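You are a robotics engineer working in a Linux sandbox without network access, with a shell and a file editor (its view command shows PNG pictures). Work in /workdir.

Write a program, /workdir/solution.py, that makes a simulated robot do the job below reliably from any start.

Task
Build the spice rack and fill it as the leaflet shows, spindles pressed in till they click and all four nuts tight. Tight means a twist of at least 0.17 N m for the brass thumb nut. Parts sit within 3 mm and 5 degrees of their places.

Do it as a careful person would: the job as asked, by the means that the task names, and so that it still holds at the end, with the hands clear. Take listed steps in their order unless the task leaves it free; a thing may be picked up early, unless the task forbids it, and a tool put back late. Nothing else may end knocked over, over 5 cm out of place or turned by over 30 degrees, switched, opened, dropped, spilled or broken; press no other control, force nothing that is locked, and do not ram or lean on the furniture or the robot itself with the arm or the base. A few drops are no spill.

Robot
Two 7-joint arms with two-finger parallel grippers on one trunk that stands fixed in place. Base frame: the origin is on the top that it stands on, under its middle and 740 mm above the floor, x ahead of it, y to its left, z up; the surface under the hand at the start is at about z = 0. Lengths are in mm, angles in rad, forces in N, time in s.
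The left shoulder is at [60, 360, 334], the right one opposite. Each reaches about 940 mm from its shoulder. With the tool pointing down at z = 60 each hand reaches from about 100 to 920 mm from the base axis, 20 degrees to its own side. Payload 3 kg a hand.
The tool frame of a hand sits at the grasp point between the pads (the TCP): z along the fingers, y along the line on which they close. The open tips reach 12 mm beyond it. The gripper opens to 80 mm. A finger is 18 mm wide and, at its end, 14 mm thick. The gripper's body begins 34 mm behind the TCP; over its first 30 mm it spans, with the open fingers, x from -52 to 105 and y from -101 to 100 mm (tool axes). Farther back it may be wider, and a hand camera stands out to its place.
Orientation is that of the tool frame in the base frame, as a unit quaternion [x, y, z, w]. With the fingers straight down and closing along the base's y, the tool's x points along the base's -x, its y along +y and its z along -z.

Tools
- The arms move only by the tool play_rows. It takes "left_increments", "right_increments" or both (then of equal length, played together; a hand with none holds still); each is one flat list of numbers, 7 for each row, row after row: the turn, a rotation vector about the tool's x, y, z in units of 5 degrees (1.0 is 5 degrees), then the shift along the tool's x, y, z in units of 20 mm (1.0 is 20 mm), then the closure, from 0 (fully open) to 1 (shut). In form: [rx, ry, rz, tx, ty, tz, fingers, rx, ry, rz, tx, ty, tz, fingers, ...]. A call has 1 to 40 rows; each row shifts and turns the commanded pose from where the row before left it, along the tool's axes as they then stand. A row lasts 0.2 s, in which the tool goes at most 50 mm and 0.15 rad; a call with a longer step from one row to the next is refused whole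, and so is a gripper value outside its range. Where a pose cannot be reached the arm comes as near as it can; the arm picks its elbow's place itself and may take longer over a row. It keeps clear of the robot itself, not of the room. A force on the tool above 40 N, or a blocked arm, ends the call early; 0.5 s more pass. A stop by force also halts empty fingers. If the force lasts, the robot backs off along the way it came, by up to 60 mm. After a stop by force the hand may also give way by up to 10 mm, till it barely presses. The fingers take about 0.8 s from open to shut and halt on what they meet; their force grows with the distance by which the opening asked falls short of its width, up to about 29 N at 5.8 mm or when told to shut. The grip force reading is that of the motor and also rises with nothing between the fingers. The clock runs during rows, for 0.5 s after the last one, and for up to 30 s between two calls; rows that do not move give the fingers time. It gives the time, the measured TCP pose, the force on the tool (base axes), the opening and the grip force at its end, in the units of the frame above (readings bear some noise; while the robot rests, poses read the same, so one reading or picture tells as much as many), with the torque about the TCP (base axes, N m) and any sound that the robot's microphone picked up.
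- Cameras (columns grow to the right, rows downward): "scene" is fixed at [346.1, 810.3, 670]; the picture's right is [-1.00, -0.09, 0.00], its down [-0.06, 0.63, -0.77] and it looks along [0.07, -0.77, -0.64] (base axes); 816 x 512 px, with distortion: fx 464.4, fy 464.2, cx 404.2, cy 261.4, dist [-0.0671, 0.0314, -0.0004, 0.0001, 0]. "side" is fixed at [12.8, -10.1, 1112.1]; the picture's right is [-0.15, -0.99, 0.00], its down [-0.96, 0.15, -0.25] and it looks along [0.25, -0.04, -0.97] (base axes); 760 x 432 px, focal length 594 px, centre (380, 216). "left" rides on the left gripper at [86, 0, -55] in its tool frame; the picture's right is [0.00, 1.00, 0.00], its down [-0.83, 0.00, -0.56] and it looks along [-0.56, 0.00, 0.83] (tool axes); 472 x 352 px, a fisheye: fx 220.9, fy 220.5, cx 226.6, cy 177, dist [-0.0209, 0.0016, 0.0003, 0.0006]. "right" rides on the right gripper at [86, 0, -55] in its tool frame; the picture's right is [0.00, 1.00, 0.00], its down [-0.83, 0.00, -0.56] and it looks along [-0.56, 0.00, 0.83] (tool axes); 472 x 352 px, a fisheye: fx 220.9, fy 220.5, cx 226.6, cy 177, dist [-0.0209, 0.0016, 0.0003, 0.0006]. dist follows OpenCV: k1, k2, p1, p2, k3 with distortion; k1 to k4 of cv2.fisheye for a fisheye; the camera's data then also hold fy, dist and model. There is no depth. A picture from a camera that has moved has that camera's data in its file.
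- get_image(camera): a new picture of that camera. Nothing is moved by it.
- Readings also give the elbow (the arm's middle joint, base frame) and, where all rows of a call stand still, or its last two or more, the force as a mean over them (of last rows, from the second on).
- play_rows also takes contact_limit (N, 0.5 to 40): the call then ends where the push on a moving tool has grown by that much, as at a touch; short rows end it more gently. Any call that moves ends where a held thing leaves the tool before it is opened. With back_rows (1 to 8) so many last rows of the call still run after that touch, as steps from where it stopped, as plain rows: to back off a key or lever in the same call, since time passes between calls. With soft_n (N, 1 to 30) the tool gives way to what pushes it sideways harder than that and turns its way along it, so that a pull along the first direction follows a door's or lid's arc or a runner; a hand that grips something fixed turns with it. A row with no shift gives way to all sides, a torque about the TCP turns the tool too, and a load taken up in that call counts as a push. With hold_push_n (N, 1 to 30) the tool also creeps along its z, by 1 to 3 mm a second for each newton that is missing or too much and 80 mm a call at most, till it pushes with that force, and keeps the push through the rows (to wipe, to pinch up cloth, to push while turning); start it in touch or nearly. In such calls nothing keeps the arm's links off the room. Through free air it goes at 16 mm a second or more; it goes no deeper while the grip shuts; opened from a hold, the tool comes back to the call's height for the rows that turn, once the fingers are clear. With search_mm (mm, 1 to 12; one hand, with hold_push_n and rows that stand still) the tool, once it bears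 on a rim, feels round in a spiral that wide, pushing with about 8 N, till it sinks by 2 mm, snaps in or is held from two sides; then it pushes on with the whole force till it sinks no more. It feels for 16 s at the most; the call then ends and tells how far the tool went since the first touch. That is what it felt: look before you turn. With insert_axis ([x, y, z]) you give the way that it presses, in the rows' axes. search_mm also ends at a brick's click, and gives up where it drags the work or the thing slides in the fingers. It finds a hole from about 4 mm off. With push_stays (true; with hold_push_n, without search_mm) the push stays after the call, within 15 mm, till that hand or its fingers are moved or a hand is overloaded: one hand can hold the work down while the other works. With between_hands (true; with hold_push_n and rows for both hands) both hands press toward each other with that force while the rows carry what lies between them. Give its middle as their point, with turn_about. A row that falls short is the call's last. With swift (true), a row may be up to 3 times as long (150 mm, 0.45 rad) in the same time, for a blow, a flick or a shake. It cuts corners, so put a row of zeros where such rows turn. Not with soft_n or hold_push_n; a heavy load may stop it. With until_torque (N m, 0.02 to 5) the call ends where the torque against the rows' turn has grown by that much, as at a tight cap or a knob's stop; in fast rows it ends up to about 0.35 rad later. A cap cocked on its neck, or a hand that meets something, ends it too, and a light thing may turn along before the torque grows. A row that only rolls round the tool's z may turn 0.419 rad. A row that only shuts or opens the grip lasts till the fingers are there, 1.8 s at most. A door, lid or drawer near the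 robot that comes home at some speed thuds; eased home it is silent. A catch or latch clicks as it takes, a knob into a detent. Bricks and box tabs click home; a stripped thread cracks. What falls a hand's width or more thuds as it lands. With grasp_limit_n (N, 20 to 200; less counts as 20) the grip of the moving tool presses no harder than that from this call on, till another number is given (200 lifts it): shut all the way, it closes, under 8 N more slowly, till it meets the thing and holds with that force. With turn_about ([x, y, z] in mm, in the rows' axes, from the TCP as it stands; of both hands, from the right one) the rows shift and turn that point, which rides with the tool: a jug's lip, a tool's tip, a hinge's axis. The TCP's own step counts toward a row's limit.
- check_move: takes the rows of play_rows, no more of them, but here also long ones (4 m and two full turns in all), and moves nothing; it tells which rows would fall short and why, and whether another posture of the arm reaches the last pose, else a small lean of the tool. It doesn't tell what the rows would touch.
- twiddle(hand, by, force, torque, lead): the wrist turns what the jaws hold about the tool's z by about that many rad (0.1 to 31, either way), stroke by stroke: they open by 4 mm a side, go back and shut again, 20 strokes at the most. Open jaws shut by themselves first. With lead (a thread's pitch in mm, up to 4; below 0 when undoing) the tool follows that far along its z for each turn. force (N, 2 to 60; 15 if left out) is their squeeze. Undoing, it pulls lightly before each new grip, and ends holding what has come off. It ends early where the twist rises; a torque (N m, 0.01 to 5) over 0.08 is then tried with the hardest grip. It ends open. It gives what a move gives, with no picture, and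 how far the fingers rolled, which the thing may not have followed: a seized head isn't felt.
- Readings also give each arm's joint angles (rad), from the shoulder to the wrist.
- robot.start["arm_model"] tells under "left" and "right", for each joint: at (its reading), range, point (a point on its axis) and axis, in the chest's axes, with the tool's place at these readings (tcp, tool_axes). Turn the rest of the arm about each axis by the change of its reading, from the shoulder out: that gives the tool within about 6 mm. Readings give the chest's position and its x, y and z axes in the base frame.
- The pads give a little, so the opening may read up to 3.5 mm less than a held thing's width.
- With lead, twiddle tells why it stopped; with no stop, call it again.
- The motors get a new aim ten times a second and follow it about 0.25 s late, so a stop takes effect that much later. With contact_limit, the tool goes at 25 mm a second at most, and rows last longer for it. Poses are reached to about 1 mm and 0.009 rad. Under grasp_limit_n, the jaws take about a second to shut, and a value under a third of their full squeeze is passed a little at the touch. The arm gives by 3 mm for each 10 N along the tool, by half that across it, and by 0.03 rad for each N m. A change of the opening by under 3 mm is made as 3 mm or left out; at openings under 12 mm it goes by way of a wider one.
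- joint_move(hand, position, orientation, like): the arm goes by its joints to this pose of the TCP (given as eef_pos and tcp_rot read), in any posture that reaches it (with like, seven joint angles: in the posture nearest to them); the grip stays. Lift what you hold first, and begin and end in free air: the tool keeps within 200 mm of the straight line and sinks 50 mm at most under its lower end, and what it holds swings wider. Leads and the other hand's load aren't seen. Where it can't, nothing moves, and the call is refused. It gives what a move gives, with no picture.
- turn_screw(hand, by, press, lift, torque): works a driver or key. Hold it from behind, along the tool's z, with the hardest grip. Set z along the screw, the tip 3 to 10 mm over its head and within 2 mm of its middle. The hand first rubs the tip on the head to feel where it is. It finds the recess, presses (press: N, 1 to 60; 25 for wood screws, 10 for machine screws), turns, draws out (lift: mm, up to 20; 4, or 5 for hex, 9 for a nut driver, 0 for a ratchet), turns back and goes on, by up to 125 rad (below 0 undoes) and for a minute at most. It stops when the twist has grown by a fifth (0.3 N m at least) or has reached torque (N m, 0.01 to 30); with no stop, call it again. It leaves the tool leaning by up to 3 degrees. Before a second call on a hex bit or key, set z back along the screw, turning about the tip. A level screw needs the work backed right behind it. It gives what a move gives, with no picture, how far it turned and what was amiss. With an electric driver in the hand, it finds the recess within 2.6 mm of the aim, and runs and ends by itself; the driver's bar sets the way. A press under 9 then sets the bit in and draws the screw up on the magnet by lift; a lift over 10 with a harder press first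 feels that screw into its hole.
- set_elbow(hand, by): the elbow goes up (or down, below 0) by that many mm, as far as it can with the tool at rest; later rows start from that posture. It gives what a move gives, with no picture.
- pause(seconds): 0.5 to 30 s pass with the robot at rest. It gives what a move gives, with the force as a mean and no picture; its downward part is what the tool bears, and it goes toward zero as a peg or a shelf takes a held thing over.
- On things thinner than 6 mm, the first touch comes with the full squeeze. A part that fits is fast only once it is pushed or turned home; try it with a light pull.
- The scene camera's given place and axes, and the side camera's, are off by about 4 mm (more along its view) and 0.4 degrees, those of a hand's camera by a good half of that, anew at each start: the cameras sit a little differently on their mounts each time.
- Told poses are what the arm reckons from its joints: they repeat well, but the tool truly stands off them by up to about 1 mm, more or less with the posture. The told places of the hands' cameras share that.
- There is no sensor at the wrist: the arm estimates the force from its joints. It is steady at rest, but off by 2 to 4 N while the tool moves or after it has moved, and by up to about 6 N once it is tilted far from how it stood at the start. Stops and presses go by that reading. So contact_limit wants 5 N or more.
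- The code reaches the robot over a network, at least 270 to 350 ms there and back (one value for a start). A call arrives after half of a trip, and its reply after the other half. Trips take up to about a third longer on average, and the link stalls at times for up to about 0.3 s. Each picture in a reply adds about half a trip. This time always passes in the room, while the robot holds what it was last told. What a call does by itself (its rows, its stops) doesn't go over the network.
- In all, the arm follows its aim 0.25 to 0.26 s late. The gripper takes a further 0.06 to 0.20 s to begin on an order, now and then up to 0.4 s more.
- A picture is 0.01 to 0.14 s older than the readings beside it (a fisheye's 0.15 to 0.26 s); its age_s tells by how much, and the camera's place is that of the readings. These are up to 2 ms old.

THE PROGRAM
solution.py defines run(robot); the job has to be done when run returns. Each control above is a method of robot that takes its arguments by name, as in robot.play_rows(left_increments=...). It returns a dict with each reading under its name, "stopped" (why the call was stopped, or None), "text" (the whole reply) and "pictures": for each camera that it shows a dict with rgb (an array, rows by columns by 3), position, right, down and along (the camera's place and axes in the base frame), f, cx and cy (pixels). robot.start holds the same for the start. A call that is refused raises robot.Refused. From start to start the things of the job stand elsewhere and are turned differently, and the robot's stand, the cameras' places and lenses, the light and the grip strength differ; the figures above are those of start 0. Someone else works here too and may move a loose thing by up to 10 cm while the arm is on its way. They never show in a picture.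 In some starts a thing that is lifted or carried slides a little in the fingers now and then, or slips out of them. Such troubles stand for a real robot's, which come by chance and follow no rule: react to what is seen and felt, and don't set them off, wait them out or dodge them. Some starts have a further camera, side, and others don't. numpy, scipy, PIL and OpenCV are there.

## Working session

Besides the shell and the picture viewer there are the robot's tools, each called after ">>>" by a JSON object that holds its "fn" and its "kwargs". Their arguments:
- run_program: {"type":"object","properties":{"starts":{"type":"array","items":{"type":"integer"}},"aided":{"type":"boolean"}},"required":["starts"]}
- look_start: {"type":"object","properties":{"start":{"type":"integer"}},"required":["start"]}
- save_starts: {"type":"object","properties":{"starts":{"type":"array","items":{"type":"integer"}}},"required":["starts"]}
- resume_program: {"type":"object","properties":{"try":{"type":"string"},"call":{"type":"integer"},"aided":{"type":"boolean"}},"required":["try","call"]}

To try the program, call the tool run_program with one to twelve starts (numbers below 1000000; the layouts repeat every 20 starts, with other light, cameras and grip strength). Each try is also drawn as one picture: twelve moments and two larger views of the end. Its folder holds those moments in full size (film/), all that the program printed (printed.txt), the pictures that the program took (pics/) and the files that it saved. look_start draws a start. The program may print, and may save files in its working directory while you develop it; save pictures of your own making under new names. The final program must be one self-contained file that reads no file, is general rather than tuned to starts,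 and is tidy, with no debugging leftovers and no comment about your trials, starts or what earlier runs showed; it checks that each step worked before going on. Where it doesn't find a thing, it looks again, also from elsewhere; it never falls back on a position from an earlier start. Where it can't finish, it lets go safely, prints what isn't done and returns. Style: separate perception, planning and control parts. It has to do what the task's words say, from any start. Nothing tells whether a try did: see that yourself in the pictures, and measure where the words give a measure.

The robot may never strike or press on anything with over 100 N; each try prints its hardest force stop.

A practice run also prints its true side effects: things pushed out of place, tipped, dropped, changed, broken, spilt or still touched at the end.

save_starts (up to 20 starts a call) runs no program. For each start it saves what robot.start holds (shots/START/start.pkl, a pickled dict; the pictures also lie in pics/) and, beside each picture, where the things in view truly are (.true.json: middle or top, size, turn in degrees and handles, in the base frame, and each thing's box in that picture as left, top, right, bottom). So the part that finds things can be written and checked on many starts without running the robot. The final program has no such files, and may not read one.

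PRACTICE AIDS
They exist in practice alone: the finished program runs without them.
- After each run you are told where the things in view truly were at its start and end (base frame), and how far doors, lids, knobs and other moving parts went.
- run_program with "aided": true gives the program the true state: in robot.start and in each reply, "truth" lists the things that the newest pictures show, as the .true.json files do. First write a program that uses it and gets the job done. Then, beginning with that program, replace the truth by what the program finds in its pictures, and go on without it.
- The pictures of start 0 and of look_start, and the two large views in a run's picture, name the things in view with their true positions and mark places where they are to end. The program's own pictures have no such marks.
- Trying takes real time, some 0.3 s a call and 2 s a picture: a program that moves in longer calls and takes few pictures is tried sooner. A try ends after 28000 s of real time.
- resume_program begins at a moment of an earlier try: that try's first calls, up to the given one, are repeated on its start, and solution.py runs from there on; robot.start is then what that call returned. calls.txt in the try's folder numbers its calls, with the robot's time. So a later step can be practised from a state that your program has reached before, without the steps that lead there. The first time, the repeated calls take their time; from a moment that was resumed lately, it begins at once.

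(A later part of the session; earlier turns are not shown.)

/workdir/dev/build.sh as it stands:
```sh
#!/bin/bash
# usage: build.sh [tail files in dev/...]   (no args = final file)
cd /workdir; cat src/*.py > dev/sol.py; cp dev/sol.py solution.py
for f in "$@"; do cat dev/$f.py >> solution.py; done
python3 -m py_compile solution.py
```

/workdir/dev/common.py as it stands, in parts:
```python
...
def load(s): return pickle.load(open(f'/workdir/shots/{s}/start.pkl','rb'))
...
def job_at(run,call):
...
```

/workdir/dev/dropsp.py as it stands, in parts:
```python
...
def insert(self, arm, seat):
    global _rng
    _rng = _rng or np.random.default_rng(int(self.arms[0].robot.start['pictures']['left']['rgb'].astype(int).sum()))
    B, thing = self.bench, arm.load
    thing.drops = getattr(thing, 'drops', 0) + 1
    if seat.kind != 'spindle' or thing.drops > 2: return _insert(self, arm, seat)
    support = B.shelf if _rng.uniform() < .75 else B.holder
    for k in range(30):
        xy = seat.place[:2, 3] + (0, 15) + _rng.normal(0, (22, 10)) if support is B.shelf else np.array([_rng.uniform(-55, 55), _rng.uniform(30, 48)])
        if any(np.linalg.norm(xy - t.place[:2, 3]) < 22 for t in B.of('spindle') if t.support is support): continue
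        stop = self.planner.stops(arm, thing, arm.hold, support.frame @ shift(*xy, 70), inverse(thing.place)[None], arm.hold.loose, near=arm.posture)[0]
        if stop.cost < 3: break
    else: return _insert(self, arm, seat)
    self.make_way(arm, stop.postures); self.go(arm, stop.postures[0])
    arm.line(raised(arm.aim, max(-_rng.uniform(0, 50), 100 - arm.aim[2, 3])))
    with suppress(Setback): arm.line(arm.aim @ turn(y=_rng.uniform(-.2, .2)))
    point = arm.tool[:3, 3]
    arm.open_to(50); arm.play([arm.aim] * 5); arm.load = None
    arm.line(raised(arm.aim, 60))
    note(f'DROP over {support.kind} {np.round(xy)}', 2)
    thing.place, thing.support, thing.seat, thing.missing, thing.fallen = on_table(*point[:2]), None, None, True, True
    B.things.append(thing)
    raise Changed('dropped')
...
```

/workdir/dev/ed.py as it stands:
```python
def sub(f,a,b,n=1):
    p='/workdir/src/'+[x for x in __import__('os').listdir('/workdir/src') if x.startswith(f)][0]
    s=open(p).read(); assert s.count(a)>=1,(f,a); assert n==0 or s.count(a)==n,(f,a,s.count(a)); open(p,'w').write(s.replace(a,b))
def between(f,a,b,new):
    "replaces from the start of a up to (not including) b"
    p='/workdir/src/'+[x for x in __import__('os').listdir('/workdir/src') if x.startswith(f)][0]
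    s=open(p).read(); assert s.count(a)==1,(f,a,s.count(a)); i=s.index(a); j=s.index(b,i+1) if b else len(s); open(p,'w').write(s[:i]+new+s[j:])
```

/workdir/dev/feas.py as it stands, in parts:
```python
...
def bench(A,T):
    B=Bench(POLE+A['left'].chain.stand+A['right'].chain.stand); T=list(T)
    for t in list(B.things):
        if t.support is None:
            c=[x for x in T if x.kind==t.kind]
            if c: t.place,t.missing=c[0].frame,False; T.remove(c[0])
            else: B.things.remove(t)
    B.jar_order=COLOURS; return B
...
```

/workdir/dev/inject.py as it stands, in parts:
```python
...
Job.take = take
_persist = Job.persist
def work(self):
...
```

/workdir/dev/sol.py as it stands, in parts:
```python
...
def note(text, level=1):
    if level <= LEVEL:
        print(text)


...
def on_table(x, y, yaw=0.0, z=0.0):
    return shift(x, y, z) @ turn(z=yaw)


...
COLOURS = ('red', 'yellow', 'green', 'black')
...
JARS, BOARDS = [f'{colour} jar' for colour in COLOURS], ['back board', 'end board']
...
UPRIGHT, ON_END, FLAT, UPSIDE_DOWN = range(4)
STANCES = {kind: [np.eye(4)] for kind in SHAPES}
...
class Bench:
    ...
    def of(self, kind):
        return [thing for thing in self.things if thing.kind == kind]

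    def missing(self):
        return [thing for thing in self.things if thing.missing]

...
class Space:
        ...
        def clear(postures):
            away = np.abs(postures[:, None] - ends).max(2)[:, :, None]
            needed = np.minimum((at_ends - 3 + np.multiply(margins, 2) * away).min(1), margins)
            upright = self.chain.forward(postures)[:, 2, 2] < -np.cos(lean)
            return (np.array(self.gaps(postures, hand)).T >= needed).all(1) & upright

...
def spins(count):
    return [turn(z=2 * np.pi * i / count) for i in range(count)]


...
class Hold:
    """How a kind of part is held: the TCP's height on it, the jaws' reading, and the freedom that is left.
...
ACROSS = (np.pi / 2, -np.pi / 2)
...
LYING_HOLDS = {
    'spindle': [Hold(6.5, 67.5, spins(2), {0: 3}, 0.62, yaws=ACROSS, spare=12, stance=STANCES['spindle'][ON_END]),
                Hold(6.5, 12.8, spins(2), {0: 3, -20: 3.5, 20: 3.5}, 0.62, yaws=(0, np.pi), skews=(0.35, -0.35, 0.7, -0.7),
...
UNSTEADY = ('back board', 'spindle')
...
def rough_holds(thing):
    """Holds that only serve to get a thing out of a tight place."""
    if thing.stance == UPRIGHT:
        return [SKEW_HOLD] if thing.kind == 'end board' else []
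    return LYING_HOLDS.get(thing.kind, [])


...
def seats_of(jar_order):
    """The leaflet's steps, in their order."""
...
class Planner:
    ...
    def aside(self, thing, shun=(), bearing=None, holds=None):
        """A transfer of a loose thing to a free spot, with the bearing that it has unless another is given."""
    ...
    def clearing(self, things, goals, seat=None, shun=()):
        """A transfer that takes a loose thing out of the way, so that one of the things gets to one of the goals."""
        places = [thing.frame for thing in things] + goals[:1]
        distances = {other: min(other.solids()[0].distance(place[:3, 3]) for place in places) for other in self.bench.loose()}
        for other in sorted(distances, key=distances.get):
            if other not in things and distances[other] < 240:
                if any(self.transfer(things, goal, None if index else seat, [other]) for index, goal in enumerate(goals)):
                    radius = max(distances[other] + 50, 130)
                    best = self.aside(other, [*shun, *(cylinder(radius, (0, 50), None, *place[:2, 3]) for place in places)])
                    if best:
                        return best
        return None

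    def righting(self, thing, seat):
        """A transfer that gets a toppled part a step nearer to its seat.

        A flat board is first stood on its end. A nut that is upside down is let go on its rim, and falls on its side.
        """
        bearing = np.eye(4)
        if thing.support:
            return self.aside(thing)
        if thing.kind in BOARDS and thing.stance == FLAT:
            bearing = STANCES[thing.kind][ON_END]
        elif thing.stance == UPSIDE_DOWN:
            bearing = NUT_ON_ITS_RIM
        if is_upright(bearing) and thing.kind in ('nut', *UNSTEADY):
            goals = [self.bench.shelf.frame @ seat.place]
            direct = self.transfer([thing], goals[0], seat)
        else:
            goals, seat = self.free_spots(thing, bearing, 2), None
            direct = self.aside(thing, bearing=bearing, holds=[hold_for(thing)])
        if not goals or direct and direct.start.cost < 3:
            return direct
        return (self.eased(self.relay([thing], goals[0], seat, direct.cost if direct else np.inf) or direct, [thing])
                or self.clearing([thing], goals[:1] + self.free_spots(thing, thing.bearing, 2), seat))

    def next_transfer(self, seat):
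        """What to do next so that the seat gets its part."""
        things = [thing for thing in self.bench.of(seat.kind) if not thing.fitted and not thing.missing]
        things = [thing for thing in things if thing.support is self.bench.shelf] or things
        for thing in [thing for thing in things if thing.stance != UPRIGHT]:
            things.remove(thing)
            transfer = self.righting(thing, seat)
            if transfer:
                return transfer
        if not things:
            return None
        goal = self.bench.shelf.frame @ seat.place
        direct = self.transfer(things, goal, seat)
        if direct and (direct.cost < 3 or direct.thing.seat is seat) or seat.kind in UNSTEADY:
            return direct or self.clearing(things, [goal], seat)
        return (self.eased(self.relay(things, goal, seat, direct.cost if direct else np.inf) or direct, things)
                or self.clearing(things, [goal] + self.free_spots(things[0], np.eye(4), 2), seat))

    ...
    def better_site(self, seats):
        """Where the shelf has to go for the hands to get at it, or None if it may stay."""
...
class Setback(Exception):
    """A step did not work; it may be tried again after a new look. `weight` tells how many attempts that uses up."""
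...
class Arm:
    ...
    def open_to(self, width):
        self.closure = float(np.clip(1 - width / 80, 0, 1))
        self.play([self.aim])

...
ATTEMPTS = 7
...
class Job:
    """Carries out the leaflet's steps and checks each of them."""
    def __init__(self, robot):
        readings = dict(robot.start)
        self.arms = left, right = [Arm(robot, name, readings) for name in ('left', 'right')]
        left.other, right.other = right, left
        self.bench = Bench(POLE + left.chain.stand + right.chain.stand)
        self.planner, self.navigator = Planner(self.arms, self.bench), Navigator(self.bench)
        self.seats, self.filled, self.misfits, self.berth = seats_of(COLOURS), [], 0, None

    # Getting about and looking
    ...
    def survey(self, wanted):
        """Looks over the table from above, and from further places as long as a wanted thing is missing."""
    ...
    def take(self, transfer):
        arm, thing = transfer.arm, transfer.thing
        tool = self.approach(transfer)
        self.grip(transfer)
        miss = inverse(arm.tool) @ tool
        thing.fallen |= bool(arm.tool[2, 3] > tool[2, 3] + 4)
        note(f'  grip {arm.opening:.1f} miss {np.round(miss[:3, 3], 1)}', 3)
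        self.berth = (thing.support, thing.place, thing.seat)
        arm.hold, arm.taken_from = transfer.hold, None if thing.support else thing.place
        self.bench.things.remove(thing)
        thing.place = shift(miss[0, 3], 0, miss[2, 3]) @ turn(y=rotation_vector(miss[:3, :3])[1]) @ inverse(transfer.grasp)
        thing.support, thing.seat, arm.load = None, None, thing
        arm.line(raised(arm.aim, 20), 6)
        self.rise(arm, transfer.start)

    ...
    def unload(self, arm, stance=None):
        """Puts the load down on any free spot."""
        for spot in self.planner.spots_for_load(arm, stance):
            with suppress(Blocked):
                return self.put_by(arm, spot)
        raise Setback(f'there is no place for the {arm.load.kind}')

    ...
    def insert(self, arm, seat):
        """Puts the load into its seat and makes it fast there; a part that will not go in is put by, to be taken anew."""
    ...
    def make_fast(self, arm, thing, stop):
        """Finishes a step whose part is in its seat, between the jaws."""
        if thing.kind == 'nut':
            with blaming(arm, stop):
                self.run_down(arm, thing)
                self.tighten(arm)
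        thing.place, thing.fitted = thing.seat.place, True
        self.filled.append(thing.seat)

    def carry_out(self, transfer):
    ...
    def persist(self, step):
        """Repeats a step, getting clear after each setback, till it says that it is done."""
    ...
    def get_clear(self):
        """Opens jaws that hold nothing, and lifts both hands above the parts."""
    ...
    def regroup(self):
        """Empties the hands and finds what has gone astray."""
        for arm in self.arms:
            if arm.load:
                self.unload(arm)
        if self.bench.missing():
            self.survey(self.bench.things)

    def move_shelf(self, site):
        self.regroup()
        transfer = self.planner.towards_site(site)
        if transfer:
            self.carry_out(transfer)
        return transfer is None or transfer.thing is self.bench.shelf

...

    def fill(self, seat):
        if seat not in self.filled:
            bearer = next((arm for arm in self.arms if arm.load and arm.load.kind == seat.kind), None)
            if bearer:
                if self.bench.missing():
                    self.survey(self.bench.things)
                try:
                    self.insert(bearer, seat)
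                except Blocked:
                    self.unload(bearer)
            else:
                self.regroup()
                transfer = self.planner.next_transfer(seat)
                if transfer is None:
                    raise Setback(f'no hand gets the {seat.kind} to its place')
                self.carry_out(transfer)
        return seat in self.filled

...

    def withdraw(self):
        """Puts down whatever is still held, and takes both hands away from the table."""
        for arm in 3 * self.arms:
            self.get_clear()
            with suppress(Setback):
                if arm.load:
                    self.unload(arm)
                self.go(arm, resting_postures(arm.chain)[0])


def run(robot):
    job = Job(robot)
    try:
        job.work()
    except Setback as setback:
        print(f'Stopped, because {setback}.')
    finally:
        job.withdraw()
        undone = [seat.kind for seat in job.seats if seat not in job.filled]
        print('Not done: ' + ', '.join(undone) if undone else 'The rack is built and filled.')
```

```bash
cd /workdir; for s in 100 108 112 115 117 118; do echo "== $s"; grep "DROP\|TRUE on shelf\|TAKEN\|SETBACK\|GAVE\|spindle by.*stance [12]\|grip [0-9.]*$" runs/032_start$s/notes.txt | grep -v "dropped" | sed 's/\[[0-9]* [0-9]*s\]/&/; s/ [0-9]*s\]/]/; s/spindle by //; s/stance /st/; s/TRUE on shelf/T/; s/SETBACK/SB/; s/  */ /g' | cut -c1-100 | uniq | if [ $s = 100 ]; then tail -12; else cat; fi; done
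```

```text
== 100
[705] DROP over holder [32. 48.]
[817] T [([-56, -37, 42], 0), ([0, -38, 42], 0)]
[817] TAKEN holder [65. 32. 23.]
[817] left cost 5.6 st1 tilt 0.1>0.1 x -8 to [464. 116.]
[846] right cost 2.7 st1 tilt 0.8>0.8 x -10
[854] SB the way down is not as planned
[854] left cost 9.4 st2 tilt 0.1>1.5 x 8
[880] SB a pose was out of reach of the left arm
[885] SB a pose was out of reach of the left arm
[893] SB a pose was out of reach of the left arm
[894] SB the left arm finds no way
[894] GAVE UP spindle: the left arm finds no way
== 108
[107] DROP over shelf [-54. -18.]
[222] T [([-58, -20, 52], 1)]
[222] TAKEN shelf [-57. -17. 52.]
[242] DROP over shelf [-56. -23.]
[266] left cost 4.8 st1 tilt 0.1>0.1 x -8 to [564. 36.]
[293] right cost 2.6 st1 tilt 0.8>0.8 x -10
[340] DROP over holder [45. 44.]
[368] right cost 4.8 st2 tilt 0.0>0.0 x -7 to [520. -14.]
[375] SB the way down is not as planned
[375] right cost 4.2 st1 tilt 0.0>0.0 x -7 to [520. -14.]
[399] right cost 2.6 st1 tilt 0.8>0.8 x -10
[417] DROP over shelf [ 21. -30.]
[529] T [([-15, -9, 23], 104), ([-56, -38, 42], 0)]
[529] TAKEN shelf [-18. -6. 25.]
[529] left cost 7.1 st1 tilt 0.5>0.5 x -10 to [520. -14.]
[557] left cost 2.7 st1 tilt 0.8>0.8 x -10
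[606] DROP over shelf [ 52. -13.]
[719] T [([51, -15, 52], 0), ([-1, -38, 42], 0), ([-56, -38, 42], 0)]
[719] TAKEN shelf [ 52. -17. 52.]
== 112
[94] DROP over shelf [-29. -32.]
[206] T [([-57, -39, 25], 90)]
[206] TAKEN shelf [-54. -40. 25.]
[206] right cost 5.7 st1 tilt 0.0>0.0 x -7 to [504. -96.]
[225] SB the right arm did not get there: stopped (right hand): the held thing left the tool; the co
[254] left cost 4.7 st1 tilt 0.5>0.5 x -10 to [200. 94.]
[281] left cost 3.5 st1 tilt 0.8>0.8 x -10
[307] left cost 3.5 st1 tilt 0.8>0.8 x -10
[327] DROP over shelf [-76. -28.]
[352] right cost 5.3 st2 tilt 0.3>0.3 x -9 to [200. 94.]
[376] left cost 3.5 st2 tilt 0.8>0.8 x -10
[424] DROP over shelf [ 12. -25.]
[533] T [([-20, -2, 23], 95), ([-55, -38, 42], 0)]
[533] TAKEN shelf [-20. -3. 25.]
[533] left cost 7.4 st1 tilt 0.6>0.6 x -10 to [ 200. -114.]
[560] right cost 3.4 st1 tilt 0.8>0.8 x -10
[587] DROP over shelf [-13. -20.]
[703] T [([-64, -2, 24], 106), ([-55, -38, 42], 0)]
[703] TAKEN shelf [-62. -3. 25.]
[703] SB no hand gets the spindle to its place
[703] GAVE UP spindle: no hand gets the spindle to its place
[718] SB the left arm did not get there: stopped in row 5 (left hand): the held thing left the tool;
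[734] DROP over shelf [ 55. -18.]
[842] T [([-64, -2, 24], 106), ([90, -2, 24], 87), ([-55, -38, 42], 0)]
[842] TAKEN shelf [86. -3. 25.]
[842] left cost 6.4 st1 tilt 0.2>0.2 x -9 to [504. -96.]
[870] left cost 8.9 st1 tilt 0.7>0.9 x -10
[891] DROP over shelf [ 26. -25.]
[1002] T [([-64, -2, 24], 106), ([62, -31, 25], 90), ([-55, -38, 42], 0)]
[1002] TAKEN shelf [ 61. -31. 25.]
[1002] left cost 7.3 st1 tilt 0.4>0.4 x -9 to [ 200. -114.]
[1032] right cost 3.6 st1 tilt 0.8>0.8 x -10
[1043] SB the way down is not as planned
[1043] left cost 7.9 st2 tilt 0.7>0.9 x -10
== 115
[82] SB the left arm did not get there: stopped in row 5 (left hand): the held thing left the tool; 
[100] DROP over shelf [-79. -10.]
[213] T [([-45, 0, 23], 99)]
[213] TAKEN shelf [-46. -0. 25.]
[213] right cost 6.6 st1 tilt 0.4>0.4 x -9 to [ 564. -176.]
[225] grip 0.0
[225] SB the jaws did not close on the spindle
[346] T [([-43, 10, 23], 105)]
[346] TAKEN shelf [-40. 8. 25.]
[346] right cost 5.9 st1 tilt 0.1>0.1 x -8 to [ 504. -136.]
[371] left cost 2.8 st1 tilt 0.8>0.8 x -10
[381] SB the way down is not as planned
[381] right cost 3.8 st2 tilt 0.0>0.0 x -7 to [ 484. -136.]
[408] left cost 2.9 st2 tilt 0.8>0.8 x -10
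[431] DROP over holder [ 1. 38.]
[455] right cost 4.6 st2 tilt 0.4>0.4 x 9 to [ 564. -156.]
[479] left cost 2.7 st2 tilt 0.8>0.8 x -10
[529] DROP over shelf [-16. -23.]
[637] T [([-56, -38, 42], 0), ([-62, -19, 25], 90)]
[637] TAKEN shelf [-65. -17. 25.]
[637] SB no hand gets the spindle to its place
[637] GAVE UP spindle: no hand gets the spindle to its place
[657] DROP over holder [ 7. 41.]
[766] T [([-56, -38, 42], 0), ([-62, -19, 25], 90)]
[766] TAKEN holder [-22. 52. 23.]
[766] left cost 3.4 st1 tilt 0.8>0.8 x -10 to [ 464. -136.]
[793] left cost 2.6 st1 tilt 0.8>0.8 x -10
[798] SB the way down is not as planned
[798] left cost 2.9 st2 tilt 0.1>0.1 x -8 to [ 464. -136.]
[822] left cost 2.6 st2 tilt 0.8>0.8 x -10
[841] DROP over shelf [53. -5.]
[949] T [([-22, -2, 23], 94), ([-56, -38, 42], 0), ([-62, -19, 25], 90)]
[949] TAKEN shelf [-34. -6. 25.]
[949] SB no hand gets the spindle to its place
[949] GAVE UP spindle: no hand gets the spindle to its place
== 117
[116] DROP over holder [-49. 41.]
[227] T []
[227] TAKEN holder [-30. 32. 23.]
[227] left cost 6.7 st1 tilt 0.5>0.5 x -10 to [ 504. -124.]
[260] right cost 3.9 st1 tilt 0.7>0.9 x -10
[270] SB the way down is not as planned
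[270] left cost 5.6 st2 tilt 0.0>0.0 x 7 to [ 440. -134.]
[297] left cost 4.1 st2 tilt 0.7>0.9 x -10
[320] DROP over holder [-54. 43.]
[344] right cost 3.7 st2 tilt 0.8>0.8 x -10
[349] SB the way down is not as planned
[349] right cost 2.7 st1 tilt 0.8>0.8 x -10
[390] DROP over holder [-28. 47.]
[418] left cost 4.2 st2 tilt 0.1>0.1 x -8 to [ 504. -124.]
[432] SB a pose was out of reach of the left arm
[432] left cost 5.2 st2 tilt 0.1>0.1 x -8 to [ 504. -124.]
[432] SB the left arm finds no way
[432] left cost 5.2 st2 tilt 0.1>0.1 x -8 to [ 504. -124.]
[447] SB a pose was out of reach of the left arm
[458] right cost 2.9 st2 tilt 0.7>0.9 x -10
[504] DROP over shelf [ 52. -18.]
[532] SB no hand gets the spindle to its place
[532] GAVE UP spindle: no hand gets the spindle to its place
== 118
[129] DROP over shelf [-27. -27.]
[243] T [([17, -9, 23], 104)]
[243] TAKEN shelf [16. -9. 25.]
[243] right cost 6.4 st1 tilt 0.6>0.6 x -10 to [284. 124.]
[269] left cost 2.9 st1 tilt 0.7>0.9 x -10
[293] DROP over shelf [-39. -13.]
[402] T [([-66, 1, 23], 105)]
[402] TAKEN shelf [-65. -0. 25.]
[402] SB no hand gets the spindle to its place
[402] GAVE UP spindle: no hand gets the spindle to its place
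[422] DROP over holder [44. 41.]
[446] right cost 5.2 st2 tilt 0.3>1.3 x 9
[453] SB the way down is not as planned
[453] right cost 3.1 st1 tilt 0.7>0.9 x -10
[474] DROP over shelf [-27. -37.]
[503] right cost 3.9 st1 tilt 0.5>1.1 x 10
[548] DROP over shelf [ 61. -28.]
[572] left cost 3.3 st2 tilt 0.5>0.5 x -10 to [284. 104.]
[582] SB the way down is not as planned
[582] left cost 3.8 st1 tilt 0.4>0.4 x 9 to [ 504. -144.]
[606] right cost 2.9 st1 tilt 0.7>0.9 x -10
[623] grip 0.0
[623] SB the jaws did not close on the spindle
[625] right cost 3.2 st1 tilt 0.7>0.9 x -10
[633] SB the way down is not as planned
[633] left cost 3.7 st1 tilt 0.4>0.4 x -9 to [ 504. -144.]
[661] right cost 3.2 st1 tilt 0.7>0.9 x -10
[685] DROP over shelf [ 50. -45.]
[799] T [([13, -9, 25], 90), ([0, -38, 42], 0), ([-65, 0, 23], 105)]
[799] TAKEN shelf [ 19. -12. 25.]
[799] SB no hand gets the spindle to its place
[799] GAVE UP spindle: no hand gets the spindle to its place
```

```bash
cd /workdir/dev; cat ms.py; cat u1.py; sed -n 1,40p ../src/e_planning.py; export OMP_NUM_THREADS=1; python3 u1.py 032_start117@532
```

```text
"ms.py N SEED: spindles lying on the shelf that the planner gets at"
from common import *
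import sol,sys,time,glob
from sol import *
sol.note=lambda *a:None
N,seed=int(sys.argv[1]),int(sys.argv[2])
runs=[d.split('/')[-1] for d in sorted(glob.glob('/workdir/runs/029*')+glob.glob('/workdir/runs/030*'))]
ok=0
for trial in range(N):
    rng=np.random.default_rng([seed,trial]); run=runs[rng.integers(len(runs))]; k=rng.integers(3)
    calls=[r[0] for r in stream(f'/workdir/runs/{run}/states.stream') if r[1]=='load' and r[3]=='spindle']
    J=job_at(run,calls[min(k,len(calls)-1)]); B=J.bench
    there=[t for t in B.of('spindle') if t.support is B.shelf]
    seat=[s for s in J.seats if s.kind=='spindle'][len(there)]
    t=Thing('spindle',None,B.shelf); t.missing=False; B.things.append(t)
    while True:
        c=seat.place[:2,3]+rng.normal(0,(35,28))
        if not(-46<c[1]<25): continue
        t.place=on_table(*c,rng.uniform(-np.pi,np.pi),18)@STANCES['spindle'][1]
        sp=np.concatenate([s.spheres() for s in t.solids()])
        if gap_to_solids(sp[None,:,:3],sp[:,3],[s for s in B.solids(t)][:]and [s for x in B.things if x is not t and x is not B.shelf and not x.root.missing for s in x.solids()]+B.shelf.solids()[1:])[0]>-1: break
    t0=time.time(); tr=J.planner.righting(t,seat); ok+=tr is not None
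    print(trial,run[4:],len(there),np.round(c),round(np.degrees(np.arctan2(t.place[1,2],t.place[0,2]))),tr and (tr.thing.kind,round(tr.cost,1),bool(tr.seat),round(float(tilt_of(DOWN@tr.start.frame@tr.grasp)),1),tr.hold.wide),'%.0fs'%(time.time()-t0),flush=True)
print(ok,N)
from common import *
import sol,sys
from plot import plot
ims=[]
for a in sys.argv[1:]:
    run,call=a.split('@'); J=job_at(run,int(call))
    ims.append(plot([t for t in J.bench.things if not t.missing],{'left':J.arms[0],'right':J.arms[1]},a))
    print([(t.kind,np.round(t.frame[:2,3]).tolist()) for t in J.bench.things if t.kind=='nut'])
sheet('o.png',ims,2,1)


# ======================================================================================================
# Planning: free space, postures and routes
# ======================================================================================================

POLE = [cylinder(52, (0, 70)), box((-130, 76), 60, (0, 140)),
        cylinder(26, (0, 1000)).moved(shift(z=120) @ turn(y=-0.23))]
WALL = box((725, 900), 4000, (-100, 2000))
FROM_ITSELF = {'link': 14.0, 'hand': 32.0, 'camera': 21.0, 'finger': 6.0}
FROM_POLE, FROM_OTHER_ARM, FROM_OTHER_COLUMN, TCP_FROM_COLUMNS = 6.0, 52.0, 42.0, 130.0


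def gap_to_solids(centres, radii, solids):
    """The least gap between any solid and the spheres of each row."""
    gaps = np.full(len(centres), 200.0)
    low, high = centres.min((0, 1)), centres.max((0, 1))
    for solid in solids:
        middle = solid.frame[:3, 3]
        if np.linalg.norm(middle - np.clip(middle, low, high)) - np.linalg.norm(solid.half) < 60 + np.max(radii):
            gaps = np.minimum(gaps, (solid.distance(centres) - radii).min(1))
    return gaps


def gap_to_spheres(centres, radii, others, other_radii):
    squares = ((centres ** 2).sum(-1)[:, :, None] + (others ** 2).sum(-1)[:, None]
               - 2 * centres @ others.transpose(0, 2, 1))
    return (np.sqrt(np.maximum(squares, 0)) - radii[:, None] - other_radii).min((1, 2))


def shortfall(value, least, ample):
    """Nothing for an ample value, rising to 1 at the least allowed, infinite below that."""
    return np.where(value < least, np.inf, np.clip((ample - value) / (ample - least), 0, 1) ** 2)


def joint_strain(chain, postures):
    """How near postures are to the joints' limits or to one that failed, and how far from a plain elbow-up one.

    Rows pull a wrist that is turned over back towards the plain posture, so such postures are the last resort.
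    """
[('nut', [396.0, 333.0]), ('nut', [449.0, -3.0]), ('nut', [158.0, -12.0]), ('nut', [390.0, -49.0])]
```

View /workdir/dev/o.png

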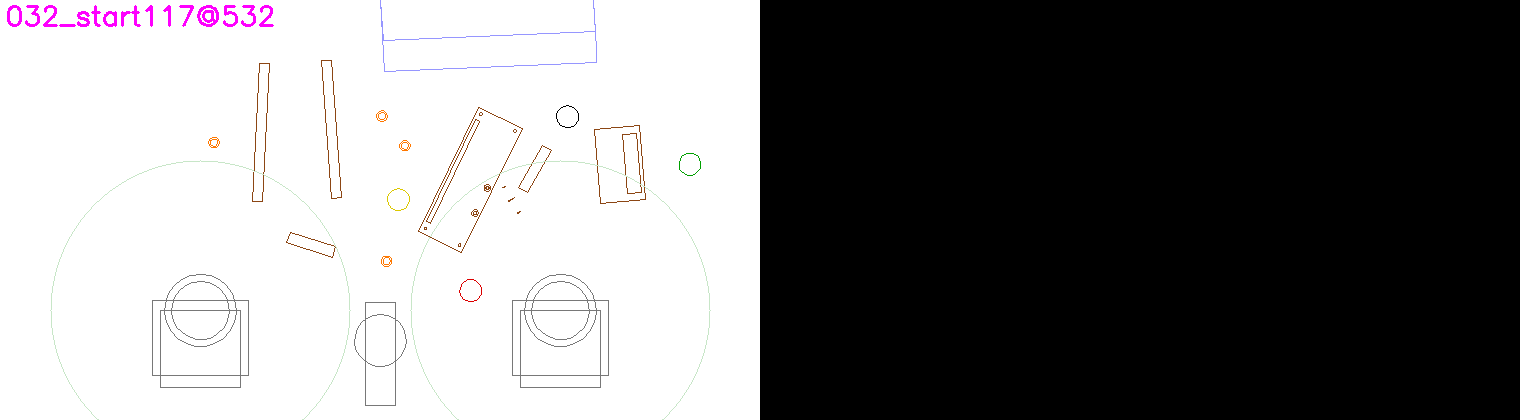

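```bash
cd /workdir/dev; python3 - <<'E'
from ed import *
sub('f_','''        for other in sorted(distances, key=distances.get):
            if other not in things and distances[other] < 240:
                if any(self.transfer(things, goal, None if index else seat, [other]) for index, goal in enumerate(goals)):
''','''        ways = [(goals[0], seat, None)] + [(goal, None, hold) for goal in goals[1:] for hold in [None, *rough_holds(things[0])]]
        for other in sorted(distances, key=distances.get):
            if other not in things and distances[other] < 240:
                if any(self.transfer(things, goal, its_seat, [other], hold) for goal, its_seat, hold in ways):
''')
sub('f_','''        if not goals or direct and direct.start.cost < 3:
''','''        if not goals or direct and max(direct.start.cost, direct.end.cost) < 3:
''')
sub('f_','''        """What to do next so that the seat gets its part."""
        things = [thing for thing in self.bench.of(seat.kind) if not thing.fitted and not thing.missing]
''','''        """What to do next so that the seat gets its part.

        What lies on the shelf has to go first, even if the back board has to come out again for that.
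        """
        board, = self.bench.of('back board')
        for thing in self.bench.things:
            if thing.support is self.bench.shelf and thing.stance != UPRIGHT:
                return self.aside(thing) or (self.aside(board) if board.fitted else None)
        things = [thing for thing in self.bench.of(seat.kind) if not thing.fitted and not thing.missing]
''')
sub('f_',"Hold(6.5, 67.5, spins(2), {0: 3}, 0.62, yaws=ACROSS, spare=12,","Hold(6.5, 51, spins(2), {0: 3}, 0.62, yaws=ACROSS, spare=28.5,")
sub('h_','''        self.seats, self.filled, self.misfits, self.berth = seats_of(COLOURS), [], 0, None
''','''        self.seats, self.misfits, self.berth = seats_of(COLOURS), 0, None
''')
sub('h_','''        thing.support, thing.seat, arm.load = None, None, thing
''','''        thing.support, thing.seat, thing.fitted, arm.load = None, None, False, thing
''')
sub('h_','''        thing.place, thing.fitted = thing.seat.place, True
        self.filled.append(thing.seat)
''','''        thing.place, thing.fitted = thing.seat.place, True
''')
between('h_','    def fill(self, seat):','    def withdraw(self):','''    def undone(self):
        """The seats that are not filled, in the leaflet's order."""
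        filled = [thing.seat for thing in self.bench.things if thing.fitted]
        return [seat for seat in self.seats if seat not in filled]

    def fill(self, seat):
        """Makes a move towards filling the seat, if that is the step that is due; tells whether another is due now."""
        bearer = next((arm for arm in self.arms if arm.load and arm.load.kind == seat.kind), None)
        if seat not in self.undone()[:1]:
            return True
        if bearer:
            if self.bench.missing():
                self.survey(self.bench.things)
            try:
                self.insert(bearer, seat)
            except Blocked:
                self.unload(bearer)
        else:
            self.regroup()
            transfer = self.planner.next_transfer(seat)
            if transfer is None:
                raise Setback(f'no hand gets the {seat.kind} to its place')
            self.carry_out(transfer)
        return False

    def work(self):
        self.persist(self.get_bearings)
        site = self.planner.better_site(self.seats)
        with suppress(Setback):
            if site is not None:
                self.persist(lambda: self.move_shelf(site))
            self.persist(self.free_parts)
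        for _ in range(len(self.seats) + ATTEMPTS):
            for seat in self.undone()[:1]:
                self.get_clear()
                self.persist(lambda: self.fill(seat))
                self.misfits = 0
                for arm in self.arms:
                    arm.chain.failed.clear()

''')
sub('h_',"undone = [seat.kind for seat in job.seats if seat not in job.filled]","undone = [seat.kind for seat in job.undone()]")
E
grep -n "filled" ../src/h_job.py *.py | grep -v "^sol.py" | cut -c1-140; ./build.sh; cat > u10.py <<'E'
from common import *
import sol,sys,time
from sol import *
sol.note=lambda *a:None
for run,call,p,ax in [('105',393,(-126,-15),(.97,.26)),('107',417,(99,-6),(-.97,.26)),('112',703,None,None),('115',637,None,None),('115',949,None,None),('118',402,None,None),('118',799,None,None),('117',532,0,0)]:
    J=job_at('032_start'+run,call); B=J.bench
    for t in B.of('spindle'):
        if t.missing:
            l=[l for l in open(f'/workdir/runs/032_start{run}/notes.txt') if l.startswith(f'[{call} ') and 'loose on shelf' in l]
            if not l: continue
            import re; v=[float(x) for x in re.findall(r'-?\d+\.\d*',l[0].split('shelf')[1])]
            t.place=on_table(0,0,np.arctan2(v[5],v[4]))@STANCES['spindle'][1]; t.place[:3,3]=v[1:4]; t.support=B.shelf; t.missing=False; last=t
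    if run=='117': last=[t for t in B.of('spindle') if t.stance][0]
    for t in B.of('spindle'):
        if t is not last and t.stance: t.support=None; t.missing=True
    t0=time.time(); seat=J.seats[3]; tr=J.planner.next_transfer(seat); print(run,call,np.round(last.place[:3,2],1),tr and (tr.thing.kind,round(tr.cost,1)),end=' ')
    if tr and tr.thing is not last:
        tr.thing.support,tr.thing.fitted,tr.thing.place=None,False,tr.end.frame
        tr=J.planner.next_transfer(seat); print(tr and (tr.thing.kind,round(tr.cost,1)),end=' ')
    print('%.0fs'%(time.time()-t0),flush=True)
E
OMP_NUM_THREADS=1 python3 u10.py
```

```text
../src/h_job.py:441:        """The seats that are not filled, in the leaflet's order."""
../src/h_job.py:442:        filled = [thing.seat for thing in self.bench.things if thing.fitted]
../src/h_job.py:443:        return [seat for seat in self.seats if seat not in filled]
../src/h_job.py:499:        print('Not done: ' + ', '.join(undone) if undone else 'The rack is built and filled.')
gaps.py:13:    ch=arm.chain; q=arm.posture if q is None else q; S=ch.filled(q,hand_spheres(arm.opening)); L=np.append(ch.links,[6]*(len(S)-l
105 393 [1.  0.3 0. ] ('back board', np.float64(0.3)) ('spindle', np.float64(4.0)) 9s
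107 417 [-1.   0.3  0. ] ('back board', np.float64(0.1)) ('spindle', np.float64(3.8)) 6s
112 703 [1. 0. 0.] ('back board', np.float64(1.2)) ('spindle', np.float64(6.2)) 7s
115 637 [-0.9  0.4  0. ] ('back board', np.float64(0.1)) ('spindle', np.float64(5.6)) 7s
115 949 [1.  0.1 0. ] ('back board', np.float64(0.1)) ('spindle', np.float64(3.9)) 5s
118 402 [1.  0.1 0. ] ('back board', np.float64(0.1)) ('spindle', np.float64(3.9)) 8s
118 799 [-0.8  0.6  0. ] ('back board', np.float64(0.4)) ('spindle', np.float64(3.9)) 5s
117 532 [0.9 0.5 0. ] ('end board', np.float64(0.9)) ('spindle', np.float64(5.8)) 40s
```

```bash
cd /workdir/dev; python3 - <<'E'
from ed import *
sub('f_',"(self.aside(board) if board.fitted else None)","(self.aside(board) if board.support is thing.support else None)")
between('h_','        for _ in range(len(self.seats) + ATTEMPTS):','    def withdraw(self):','''        for _ in range(len(self.seats) + ATTEMPTS):
            if self.undone():
                self.do_step(self.undone()[0])

''')
sub('h_','''    def work(self):
''','''    def do_step(self, seat):
        self.get_clear()
        self.misfits = 0
        for arm in self.arms:
            arm.chain.failed.clear()
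        self.persist(lambda: self.fill(seat))

    def work(self):
''')
giveup='''_do_step = Job.do_step
def do_step(self, seat):
    if LAST(self, seat): self.seats.remove(seat); return
    try: _do_step(self, seat)
    except Setback as e:
        note(f'GAVE UP {seat.kind}: {e}', 0); self.seats.remove(seat)
        for arm in self.arms:
            self.get_clear()
            if arm.load: arm.open_to(70); arm.load = None
        for t in list(self.bench.things):
            if t.missing or t.stance != UPRIGHT: self.bench.things.remove(t)
        if seat.kind in ('end board', 'grooved rail', 'bored rail'): self.seats = [s for s in self.seats if s.kind in JARS or s not in self.undone()]
Job.do_step = do_step
'''
s=open('dropsp.py').read(); s=s[:s.index('def work(self):')]+"LAST = lambda self, seat: seat.kind not in UNSTEADY\n"+giveup
s=s.replace("thing.drops > 2","thing.drops > 1 + (_rng.uniform() < .4)").replace("< .75 else","< .9 else").replace("(0, 15) +","(0, 22) +")
open('dropsp.py','w').write(s)
s=open('inject.py').read(); s=s[:s.index('_persist = Job.persist')]+"LAST = lambda self, seat: False\n"+giveup
open('inject.py','w').write(s)
E
./build.sh devlog dropsp; cat smoke.py | head -30
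```

```text
"ideal robot: moves exactly; pictures are replayed from a run as long as the calls match"
import sys,os,runpy,numpy as np
sys.path.insert(0,'/workdir/dev')
from common import log
st,it=log(sys.argv[1]); os.makedirs('/tmp/smoke',exist_ok=True); os.chdir('/tmp/smoke')
class Done(BaseException): pass
class R:
    start=st; i=0
    class Refused(Exception): pass
    def __getattr__(s,name):
        def f(**k):
            n,kk,r=it[R.i]; R.i+=1
            if n!=name or R.i>int(sys.argv[2]): raise Done(f'{R.i} {n} vs {name}')
            if isinstance(r,str): raise R.Refused(r)
            return r
        return f
try: runpy.run_path('/workdir/solution.py')['run'](R())
except Done as e: print('diverged/ended at',e)
```

>>> {"fn": "run_program", "kwargs": {"starts": [105,107,112,115,118,121], "aided": true}}

```text
start 105: the program ran to its end; ended at 2130 s after 1045 calls; force stops 1, the hardest at 40 N; side effects: none; picture: runs/033_start105/film.png
truly, at the start (base frame, mm): rack shelf board middle [304.0, -175.0, 45.0], turned 91.0 degrees; end board middle [219.0, 65.0, 25.0], turned -4.0 degrees; end board middle [211.0, -658.0, 25.0], turned 65.0 degrees; bored rail middle [169.0, 200.0, 5.0], turned 2.0 degrees; grooved rail middle [463.0, 222.0, 5.0], turned -10.0 degrees; back board middle [365.0, -500.0, 46.0], turned 16.0 degrees; paprika jar middle [435.0, -293.0, 46.0], turned 48.0 degrees; turmeric jar middle [454.0, 82.0, 46.0], turned -27.0 degrees; oregano jar middle [196.0, -395.0, 46.0], turned -108.0 degrees; pepper jar middle [483.0, -92.0, 46.0], turned 116.0 degrees; gallery spindle middle [304.0, -467.0, 40.0], turned -74.0 degrees; gallery spindle middle [352.0, -454.0, 40.0], turned -74.0 degrees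; gallery spindle middle [400.0, -440.0, 40.0], turned -74.0 degrees; brass thumb nut middle [326.0, 96.0, 9.0], turned 74.0 degrees; brass thumb nut middle [368.0, 42.0, 9.0], turned 121.0 degrees; brass thumb nut middle [64.0, 112.0, 9.0], turned 78.0 degrees
truly, at the end (base frame, mm): rack shelf board middle [344.0, -143.0, 45.0], turned 92.0 degrees; end board middle [219.0, 65.0, 25.0], turned -4.0 degrees; end board middle [211.0, -658.0, 25.0], turned 65.0 degrees; bored rail middle [169.0, 200.0, 5.0], turned 2.0 degrees; grooved rail middle [463.0, 222.0, 5.0], turned -10.0 degrees; back board middle [306.0, -144.0, 42.0], turned 92.0 degrees; paprika jar middle [435.0, -293.0, 46.0], turned 48.0 degrees; turmeric jar middle [454.0, 82.0, 46.0], turned -27.0 degrees; oregano jar middle [196.0, -395.0, 46.0], turned -108.0 degrees; pepper jar middle [483.0, -92.0, 46.0], turned 116.0 degrees; gallery spindle middle [380.0, -85.0, 42.0], turned 125.0 degrees; gallery spindle middle [382.0, -141.0, 42.0], turned 82.0 degrees; gallery spindle middle [384.0, -197.0, 42.0], turned -115.0 degrees; brass thumb nut middle [326.0, 96.0, 9.0], turned 74.0 degrees; brass thumb nut middle [368.0, 42.0, 9.0], turned 121.0 degrees; brass thumb nut middle [64.0, 112.0, 9.0], turned 78.0 degrees
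The rack is built and filled.
calls 1045 sim 2130 real 1177 cpu 263

start 107: the program ran to its end; ended at 1550 s after 731 calls; force stops 0; side effects: none; picture: runs/033_start107/film.png
truly, at the start (base frame, mm): rack shelf board middle [269.0, 144.0, 45.0], turned -92.0 degrees; end board middle [380.0, 255.0, 25.0], turned -144.0 degrees; end board middle [98.0, 85.0, 25.0], turned -44.0 degrees; bored rail middle [526.0, 432.0, 5.0], turned 16.0 degrees; grooved rail middle [334.0, 575.0, 5.0], turned 170.0 degrees; back board middle [414.0, -118.0, 46.0], turned 30.0 degrees; paprika jar middle [318.0, -274.0, 46.0], turned 84.0 degrees; turmeric jar middle [521.0, 327.0, 46.0], turned 128.0 degrees; oregano jar middle [509.0, -245.0, 46.0], turned 140.0 degrees; pepper jar middle [215.0, -160.0, 46.0], turned 117.0 degrees; gallery spindle middle [347.0, -101.0, 40.0], turned -60.0 degrees; gallery spindle middle [390.0, -76.0, 40.0], turned -60.0 degrees; gallery spindle middle [434.0, -51.0, 40.0], turned -60.0 degrees; brass thumb nut middle [172.0, 240.0, 9.0], turned -52.0 degrees; brass thumb nut middle [321.0, 427.0, 9.0], turned 14.0 degrees; brass thumb nut middle [381.0, 108.0, 9.0], turned 127.0 degrees
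truly, at the end (base frame, mm): rack shelf board middle [281.0, 104.0, 45.0], turned -91.0 degrees; end board middle [380.0, 255.0, 25.0], turned -144.0 degrees; end board middle [98.0, 85.0, 25.0], turned -44.0 degrees; bored rail middle [526.0, 432.0, 5.0], turned 16.0 degrees; grooved rail middle [334.0, 575.0, 5.0], turned 170.0 degrees; back board middle [319.0, 103.0, 42.0], turned 89.0 degrees; paprika jar middle [318.0, -274.0, 46.0], turned 84.0 degrees; turmeric jar middle [521.0, 327.0, 46.0], turned 128.0 degrees; oregano jar middle [509.0, -245.0, 46.0], turned 140.0 degrees; pepper jar middle [215.0, -160.0, 46.0], turned 117.0 degrees; gallery spindle middle [241.0, 49.0, 42.0], turned -92.0 degrees; gallery spindle middle [244.0, 161.0, 42.0], turned 54.0 degrees; gallery spindle middle [243.0, 105.0, 42.0], turned 137.0 degrees; brass thumb nut middle [462.0, 62.0, 9.0], turned -143.0 degrees; brass thumb nut middle [321.0, 427.0, 9.0], turned 14.0 degrees; brass thumb nut middle [381.0, 108.0, 9.0], turned 127.0 degrees
The rack is built and filled.
calls 731 sim 1550 real 929 cpu 258

start 112: the program ran to its end; ended at 2019 s after 943 calls; force stops 1, the hardest at 40 N; side effects: none; picture: runs/033_start112/film.png
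truly, at the start (base frame, mm): rack shelf board middle [288.0, 40.0, 45.0], turned -90.0 degrees; end board middle [285.0, 238.0, 25.0], turned -117.0 degrees; end board middle [420.0, -11.0, 25.0], turned -97.0 degrees; bored rail middle [340.0, 399.0, 5.0], turned -2.0 degrees; grooved rail middle [337.0, 510.0, 5.0], turned -17.0 degrees; back board middle [379.0, -265.0, 46.0], turned 33.0 degrees; paprika jar middle [211.0, -249.0, 46.0], turned -89.0 degrees; turmeric jar middle [121.0, 91.0, 46.0], turned -156.0 degrees; oregano jar middle [193.0, -418.0, 46.0], turned -134.0 degrees; pepper jar middle [433.0, 103.0, 46.0], turned -3.0 degrees; gallery spindle middle [311.0, -252.0, 40.0], turned -57.0 degrees; gallery spindle middle [353.0, -225.0, 40.0], turned -57.0 degrees; gallery spindle middle [395.0, -197.0, 40.0], turned -57.0 degrees; brass thumb nut middle [395.0, 180.0, 9.0], turned -48.0 degrees; brass thumb nut middle [78.0, 229.0, 9.0], turned -154.0 degrees; brass thumb nut middle [281.0, 344.0, 9.0], turned 15.0 degrees
truly, at the end (base frame, mm): rack shelf board middle [294.0, 47.0, 45.0], turned -90.0 degrees; end board middle [285.0, 238.0, 25.0], turned -117.0 degrees; end board middle [420.0, -11.0, 25.0], turned -97.0 degrees; bored rail middle [340.0, 399.0, 5.0], turned -2.0 degrees; grooved rail middle [337.0, 510.0, 5.0], turned -17.0 degrees; back board middle [338.0, 46.0, 42.0], turned -90.0 degrees; paprika jar middle [209.0, -262.0, 46.0], turned -100.0 degrees; turmeric jar middle [121.0, 91.0, 46.0], turned -156.0 degrees; oregano jar middle [193.0, -418.0, 46.0], turned -134.0 degrees; pepper jar middle [236.0, -166.0, 22.0], turned 174.0 degrees; gallery spindle middle [256.0, 47.0, 42.0], turned -12.0 degrees; gallery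 spindle middle [285.0, -54.0, 23.0], turned -172.0 degrees; gallery spindle middle [256.0, 103.0, 42.0], turned 6.0 degrees; brass thumb nut middle [395.0, 180.0, 9.0], turned -48.0 degrees; brass thumb nut middle [78.0, 229.0, 9.0], turned -154.0 degrees; brass thumb nut middle [281.0, 344.0, 9.0], turned 15.0 degrees
[933] GAVE UP spindle: the fingers met something above the back board
The rack is built and filled.
calls 943 sim 2019 real 1114 cpu 302

start 115: the program ran to its end; ended at 1077 s after 513 calls; force stops 0; side effects: none; picture: runs/033_start115/film.png
truly, at the start (base frame, mm): rack shelf board middle [314.0, 48.0, 45.0], turned -85.0 degrees; end board middle [168.0, 78.0, 25.0], turned -127.0 degrees; end board middle [415.0, -437.0, 25.0], turned 33.0 degrees; bored rail middle [314.0, 359.0, 5.0], turned 1.0 degrees; grooved rail middle [355.0, 424.0, 5.0], turned -170.0 degrees; back board middle [274.0, -297.0, 46.0], turned -21.0 degrees; paprika jar middle [472.0, -56.0, 46.0], turned 30.0 degrees; turmeric jar middle [467.0, 37.0, 46.0], turned -3.0 degrees; oregano jar middle [149.0, -43.0, 46.0], turned 149.0 degrees; pepper jar middle [286.0, -437.0, 46.0], turned 171.0 degrees; gallery spindle middle [244.0, -234.0, 40.0], turned -111.0 degrees; gallery spindle middle [291.0, -252.0, 40.0], turned -111.0 degrees; gallery spindle middle [338.0, -270.0, 40.0], turned -111.0 degrees; brass thumb nut middle [331.0, 285.0, 9.0], turned -131.0 degrees; brass thumb nut middle [475.0, 311.0, 9.0], turned -37.0 degrees; brass thumb nut middle [399.0, 305.0, 9.0], turned 170.0 degrees
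truly, at the end (base frame, mm): rack shelf board middle [315.0, 48.0, 45.0], turned -85.0 degrees; end board middle [168.0, 78.0, 25.0], turned -127.0 degrees; end board middle [415.0, -437.0, 25.0], turned 33.0 degrees; bored rail middle [314.0, 359.0, 5.0], turned 1.0 degrees; grooved rail middle [355.0, 424.0, 5.0], turned -170.0 degrees; back board middle [352.0, 51.0, 42.0], turned 95.0 degrees; paprika jar middle [472.0, -56.0, 46.0], turned 30.0 degrees; turmeric jar middle [467.0, 37.0, 46.0], turned -3.0 degrees; oregano jar middle [149.0, -43.0, 46.0], turned 149.0 degrees; pepper jar middle [286.0, -437.0, 46.0], turned 171.0 degrees; gallery spindle middle [282.0, -272.0, 23.0], turned -121.0 degrees; gallery spindle middle [277.0, 44.0, 42.0], turned 47.0 degrees; gallery spindle middle [272.0, 100.0, 42.0], turned -81.0 degrees; brass thumb nut middle [331.0, 285.0, 9.0], turned -131.0 degrees; brass thumb nut middle [475.0, 311.0, 9.0], turned -37.0 degrees; brass thumb nut middle [399.0, 305.0, 9.0], turned 170.0 degrees
[505] GAVE UP spindle: no hand gets the spindle to its place
The rack is built and filled.
calls 513 sim 1077 real 704 cpu 223

start 118: the program ran to its end; ended at 1896 s after 918 calls; force stops 0; side effects: none; picture: runs/033_start118/film.png
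truly, at the start (base frame, mm): rack shelf board middle [243.0, 167.0, 45.0], turned 93.0 degrees; end board middle [353.0, 388.0, 25.0], turned 142.0 degrees; end board middle [122.0, -214.0, 25.0], turned -71.0 degrees; bored rail middle [229.0, 563.0, 5.0], turned -3.0 degrees; grooved rail middle [367.0, 494.0, 5.0], turned 0.0 degrees; back board middle [297.0, -168.0, 46.0], turned -37.0 degrees; paprika jar middle [248.0, -309.0, 46.0], turned -113.0 degrees; turmeric jar middle [359.0, 240.0, 46.0], turned 12.0 degrees; oregano jar middle [349.0, 2.0, 46.0], turned 106.0 degrees; pepper jar middle [81.0, -89.0, 46.0], turned 65.0 degrees; gallery spindle middle [286.0, -100.0, 40.0], turned -127.0 degrees; gallery spindle middle [326.0, -130.0, 40.0], turned -127.0 degrees; gallery spindle middle [366.0, -160.0, 40.0], turned -127.0 degrees; brass thumb nut middle [232.0, 629.0, 9.0], turned 95.0 degrees; brass thumb nut middle [106.0, 81.0, 9.0], turned 142.0 degrees; brass thumb nut middle [352.0, 83.0, 9.0], turned -83.0 degrees
truly, at the end (base frame, mm): rack shelf board middle [460.0, -342.0, 45.0], turned 167.0 degrees; end board middle [353.0, 388.0, 25.0], turned 142.0 degrees; end board middle [122.0, -214.0, 25.0], turned -71.0 degrees; bored rail middle [229.0, 563.0, 5.0], turned -3.0 degrees; grooved rail middle [367.0, 494.0, 5.0], turned 0.0 degrees; back board middle [451.0, -379.0, 42.0], turned 167.0 degrees; paprika jar middle [248.0, -309.0, 46.0], turned -113.0 degrees; turmeric jar middle [359.0, 240.0, 46.0], turned 12.0 degrees; oregano jar middle [351.0, 1.0, 46.0], turned 106.0 degrees; pepper jar middle [81.0, -89.0, 46.0], turned 65.0 degrees; gallery spindle middle [413.0, -293.0, 42.0], turned 158.0 degrees; gallery spindle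 middle [468.0, -305.0, 42.0], turned -168.0 degrees; gallery spindle middle [523.0, -317.0, 42.0], turned 162.0 degrees; brass thumb nut middle [232.0, 629.0, 9.0], turned 95.0 degrees; brass thumb nut middle [106.0, 81.0, 9.0], turned 142.0 degrees; brass thumb nut middle [352.0, 83.0, 9.0], turned -83.0 degrees
The rack is built and filled.
calls 918 sim 1896 real 973 cpu 184

start 121: the program ran to its end; ended at 1605 s after 781 calls; force stops 0; side effects: none; picture: runs/033_start121/film.png
truly, at the start (base frame, mm): rack shelf board middle [236.0, -206.0, 45.0], turned -90.0 degrees; end board middle [97.0, -175.0, 25.0], turned -1.0 degrees; end board middle [365.0, -592.0, 25.0], turned -43.0 degrees; bored rail middle [179.0, 85.0, 5.0], turned 11.0 degrees; grooved rail middle [294.0, 257.0, 5.0], turned -17.0 degrees; back board middle [257.0, -465.0, 46.0], turned 18.0 degrees; paprika jar middle [257.0, -568.0, 46.0], turned 47.0 degrees; turmeric jar middle [336.0, -113.0, 46.0], turned -57.0 degrees; oregano jar middle [-21.0, -488.0, 46.0], turned -52.0 degrees; pepper jar middle [352.0, -251.0, 46.0], turned -14.0 degrees; gallery spindle middle [194.0, -436.0, 40.0], turned -72.0 degrees; gallery spindle middle [242.0, -420.0, 40.0], turned -72.0 degrees; gallery spindle middle [289.0, -404.0, 40.0], turned -72.0 degrees; brass thumb nut middle [135.0, -96.0, 9.0], turned -52.0 degrees; brass thumb nut middle [345.0, -48.0, 9.0], turned 26.0 degrees; brass thumb nut middle [134.0, -48.0, 9.0], turned -106.0 degrees
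truly, at the end (base frame, mm): rack shelf board middle [459.0, 298.0, 45.0], turned -15.0 degrees; end board middle [97.0, -175.0, 25.0], turned -1.0 degrees; end board middle [365.0, -592.0, 25.0], turned -43.0 degrees; bored rail middle [179.0, 85.0, 5.0], turned 11.0 degrees; grooved rail middle [294.0, 257.0, 5.0], turned -17.0 degrees; back board middle [469.0, 335.0, 42.0], turned 165.0 degrees; paprika jar middle [257.0, -568.0, 46.0], turned 47.0 degrees; turmeric jar middle [336.0, -113.0, 46.0], turned -57.0 degrees; oregano jar middle [-21.0, -488.0, 46.0], turned -52.0 degrees; pepper jar middle [352.0, -251.0, 46.0], turned -14.0 degrees; gallery spindle middle [503.0, 247.0, 42.0], turned 3.0 degrees; gallery spindle middle [449.0, 261.0, 42.0], turned -61.0 degrees; gallery spindle middle [395.0, 276.0, 42.0], turned -98.0 degrees; brass thumb nut middle [135.0, -96.0, 9.0], turned -52.0 degrees; brass thumb nut middle [345.0, -48.0, 9.0], turned 26.0 degrees; brass thumb nut middle [134.0, -48.0, 9.0], turned -106.0 degrees
The rack is built and filled.
calls 781 sim 1604 real 873 cpu 177
```

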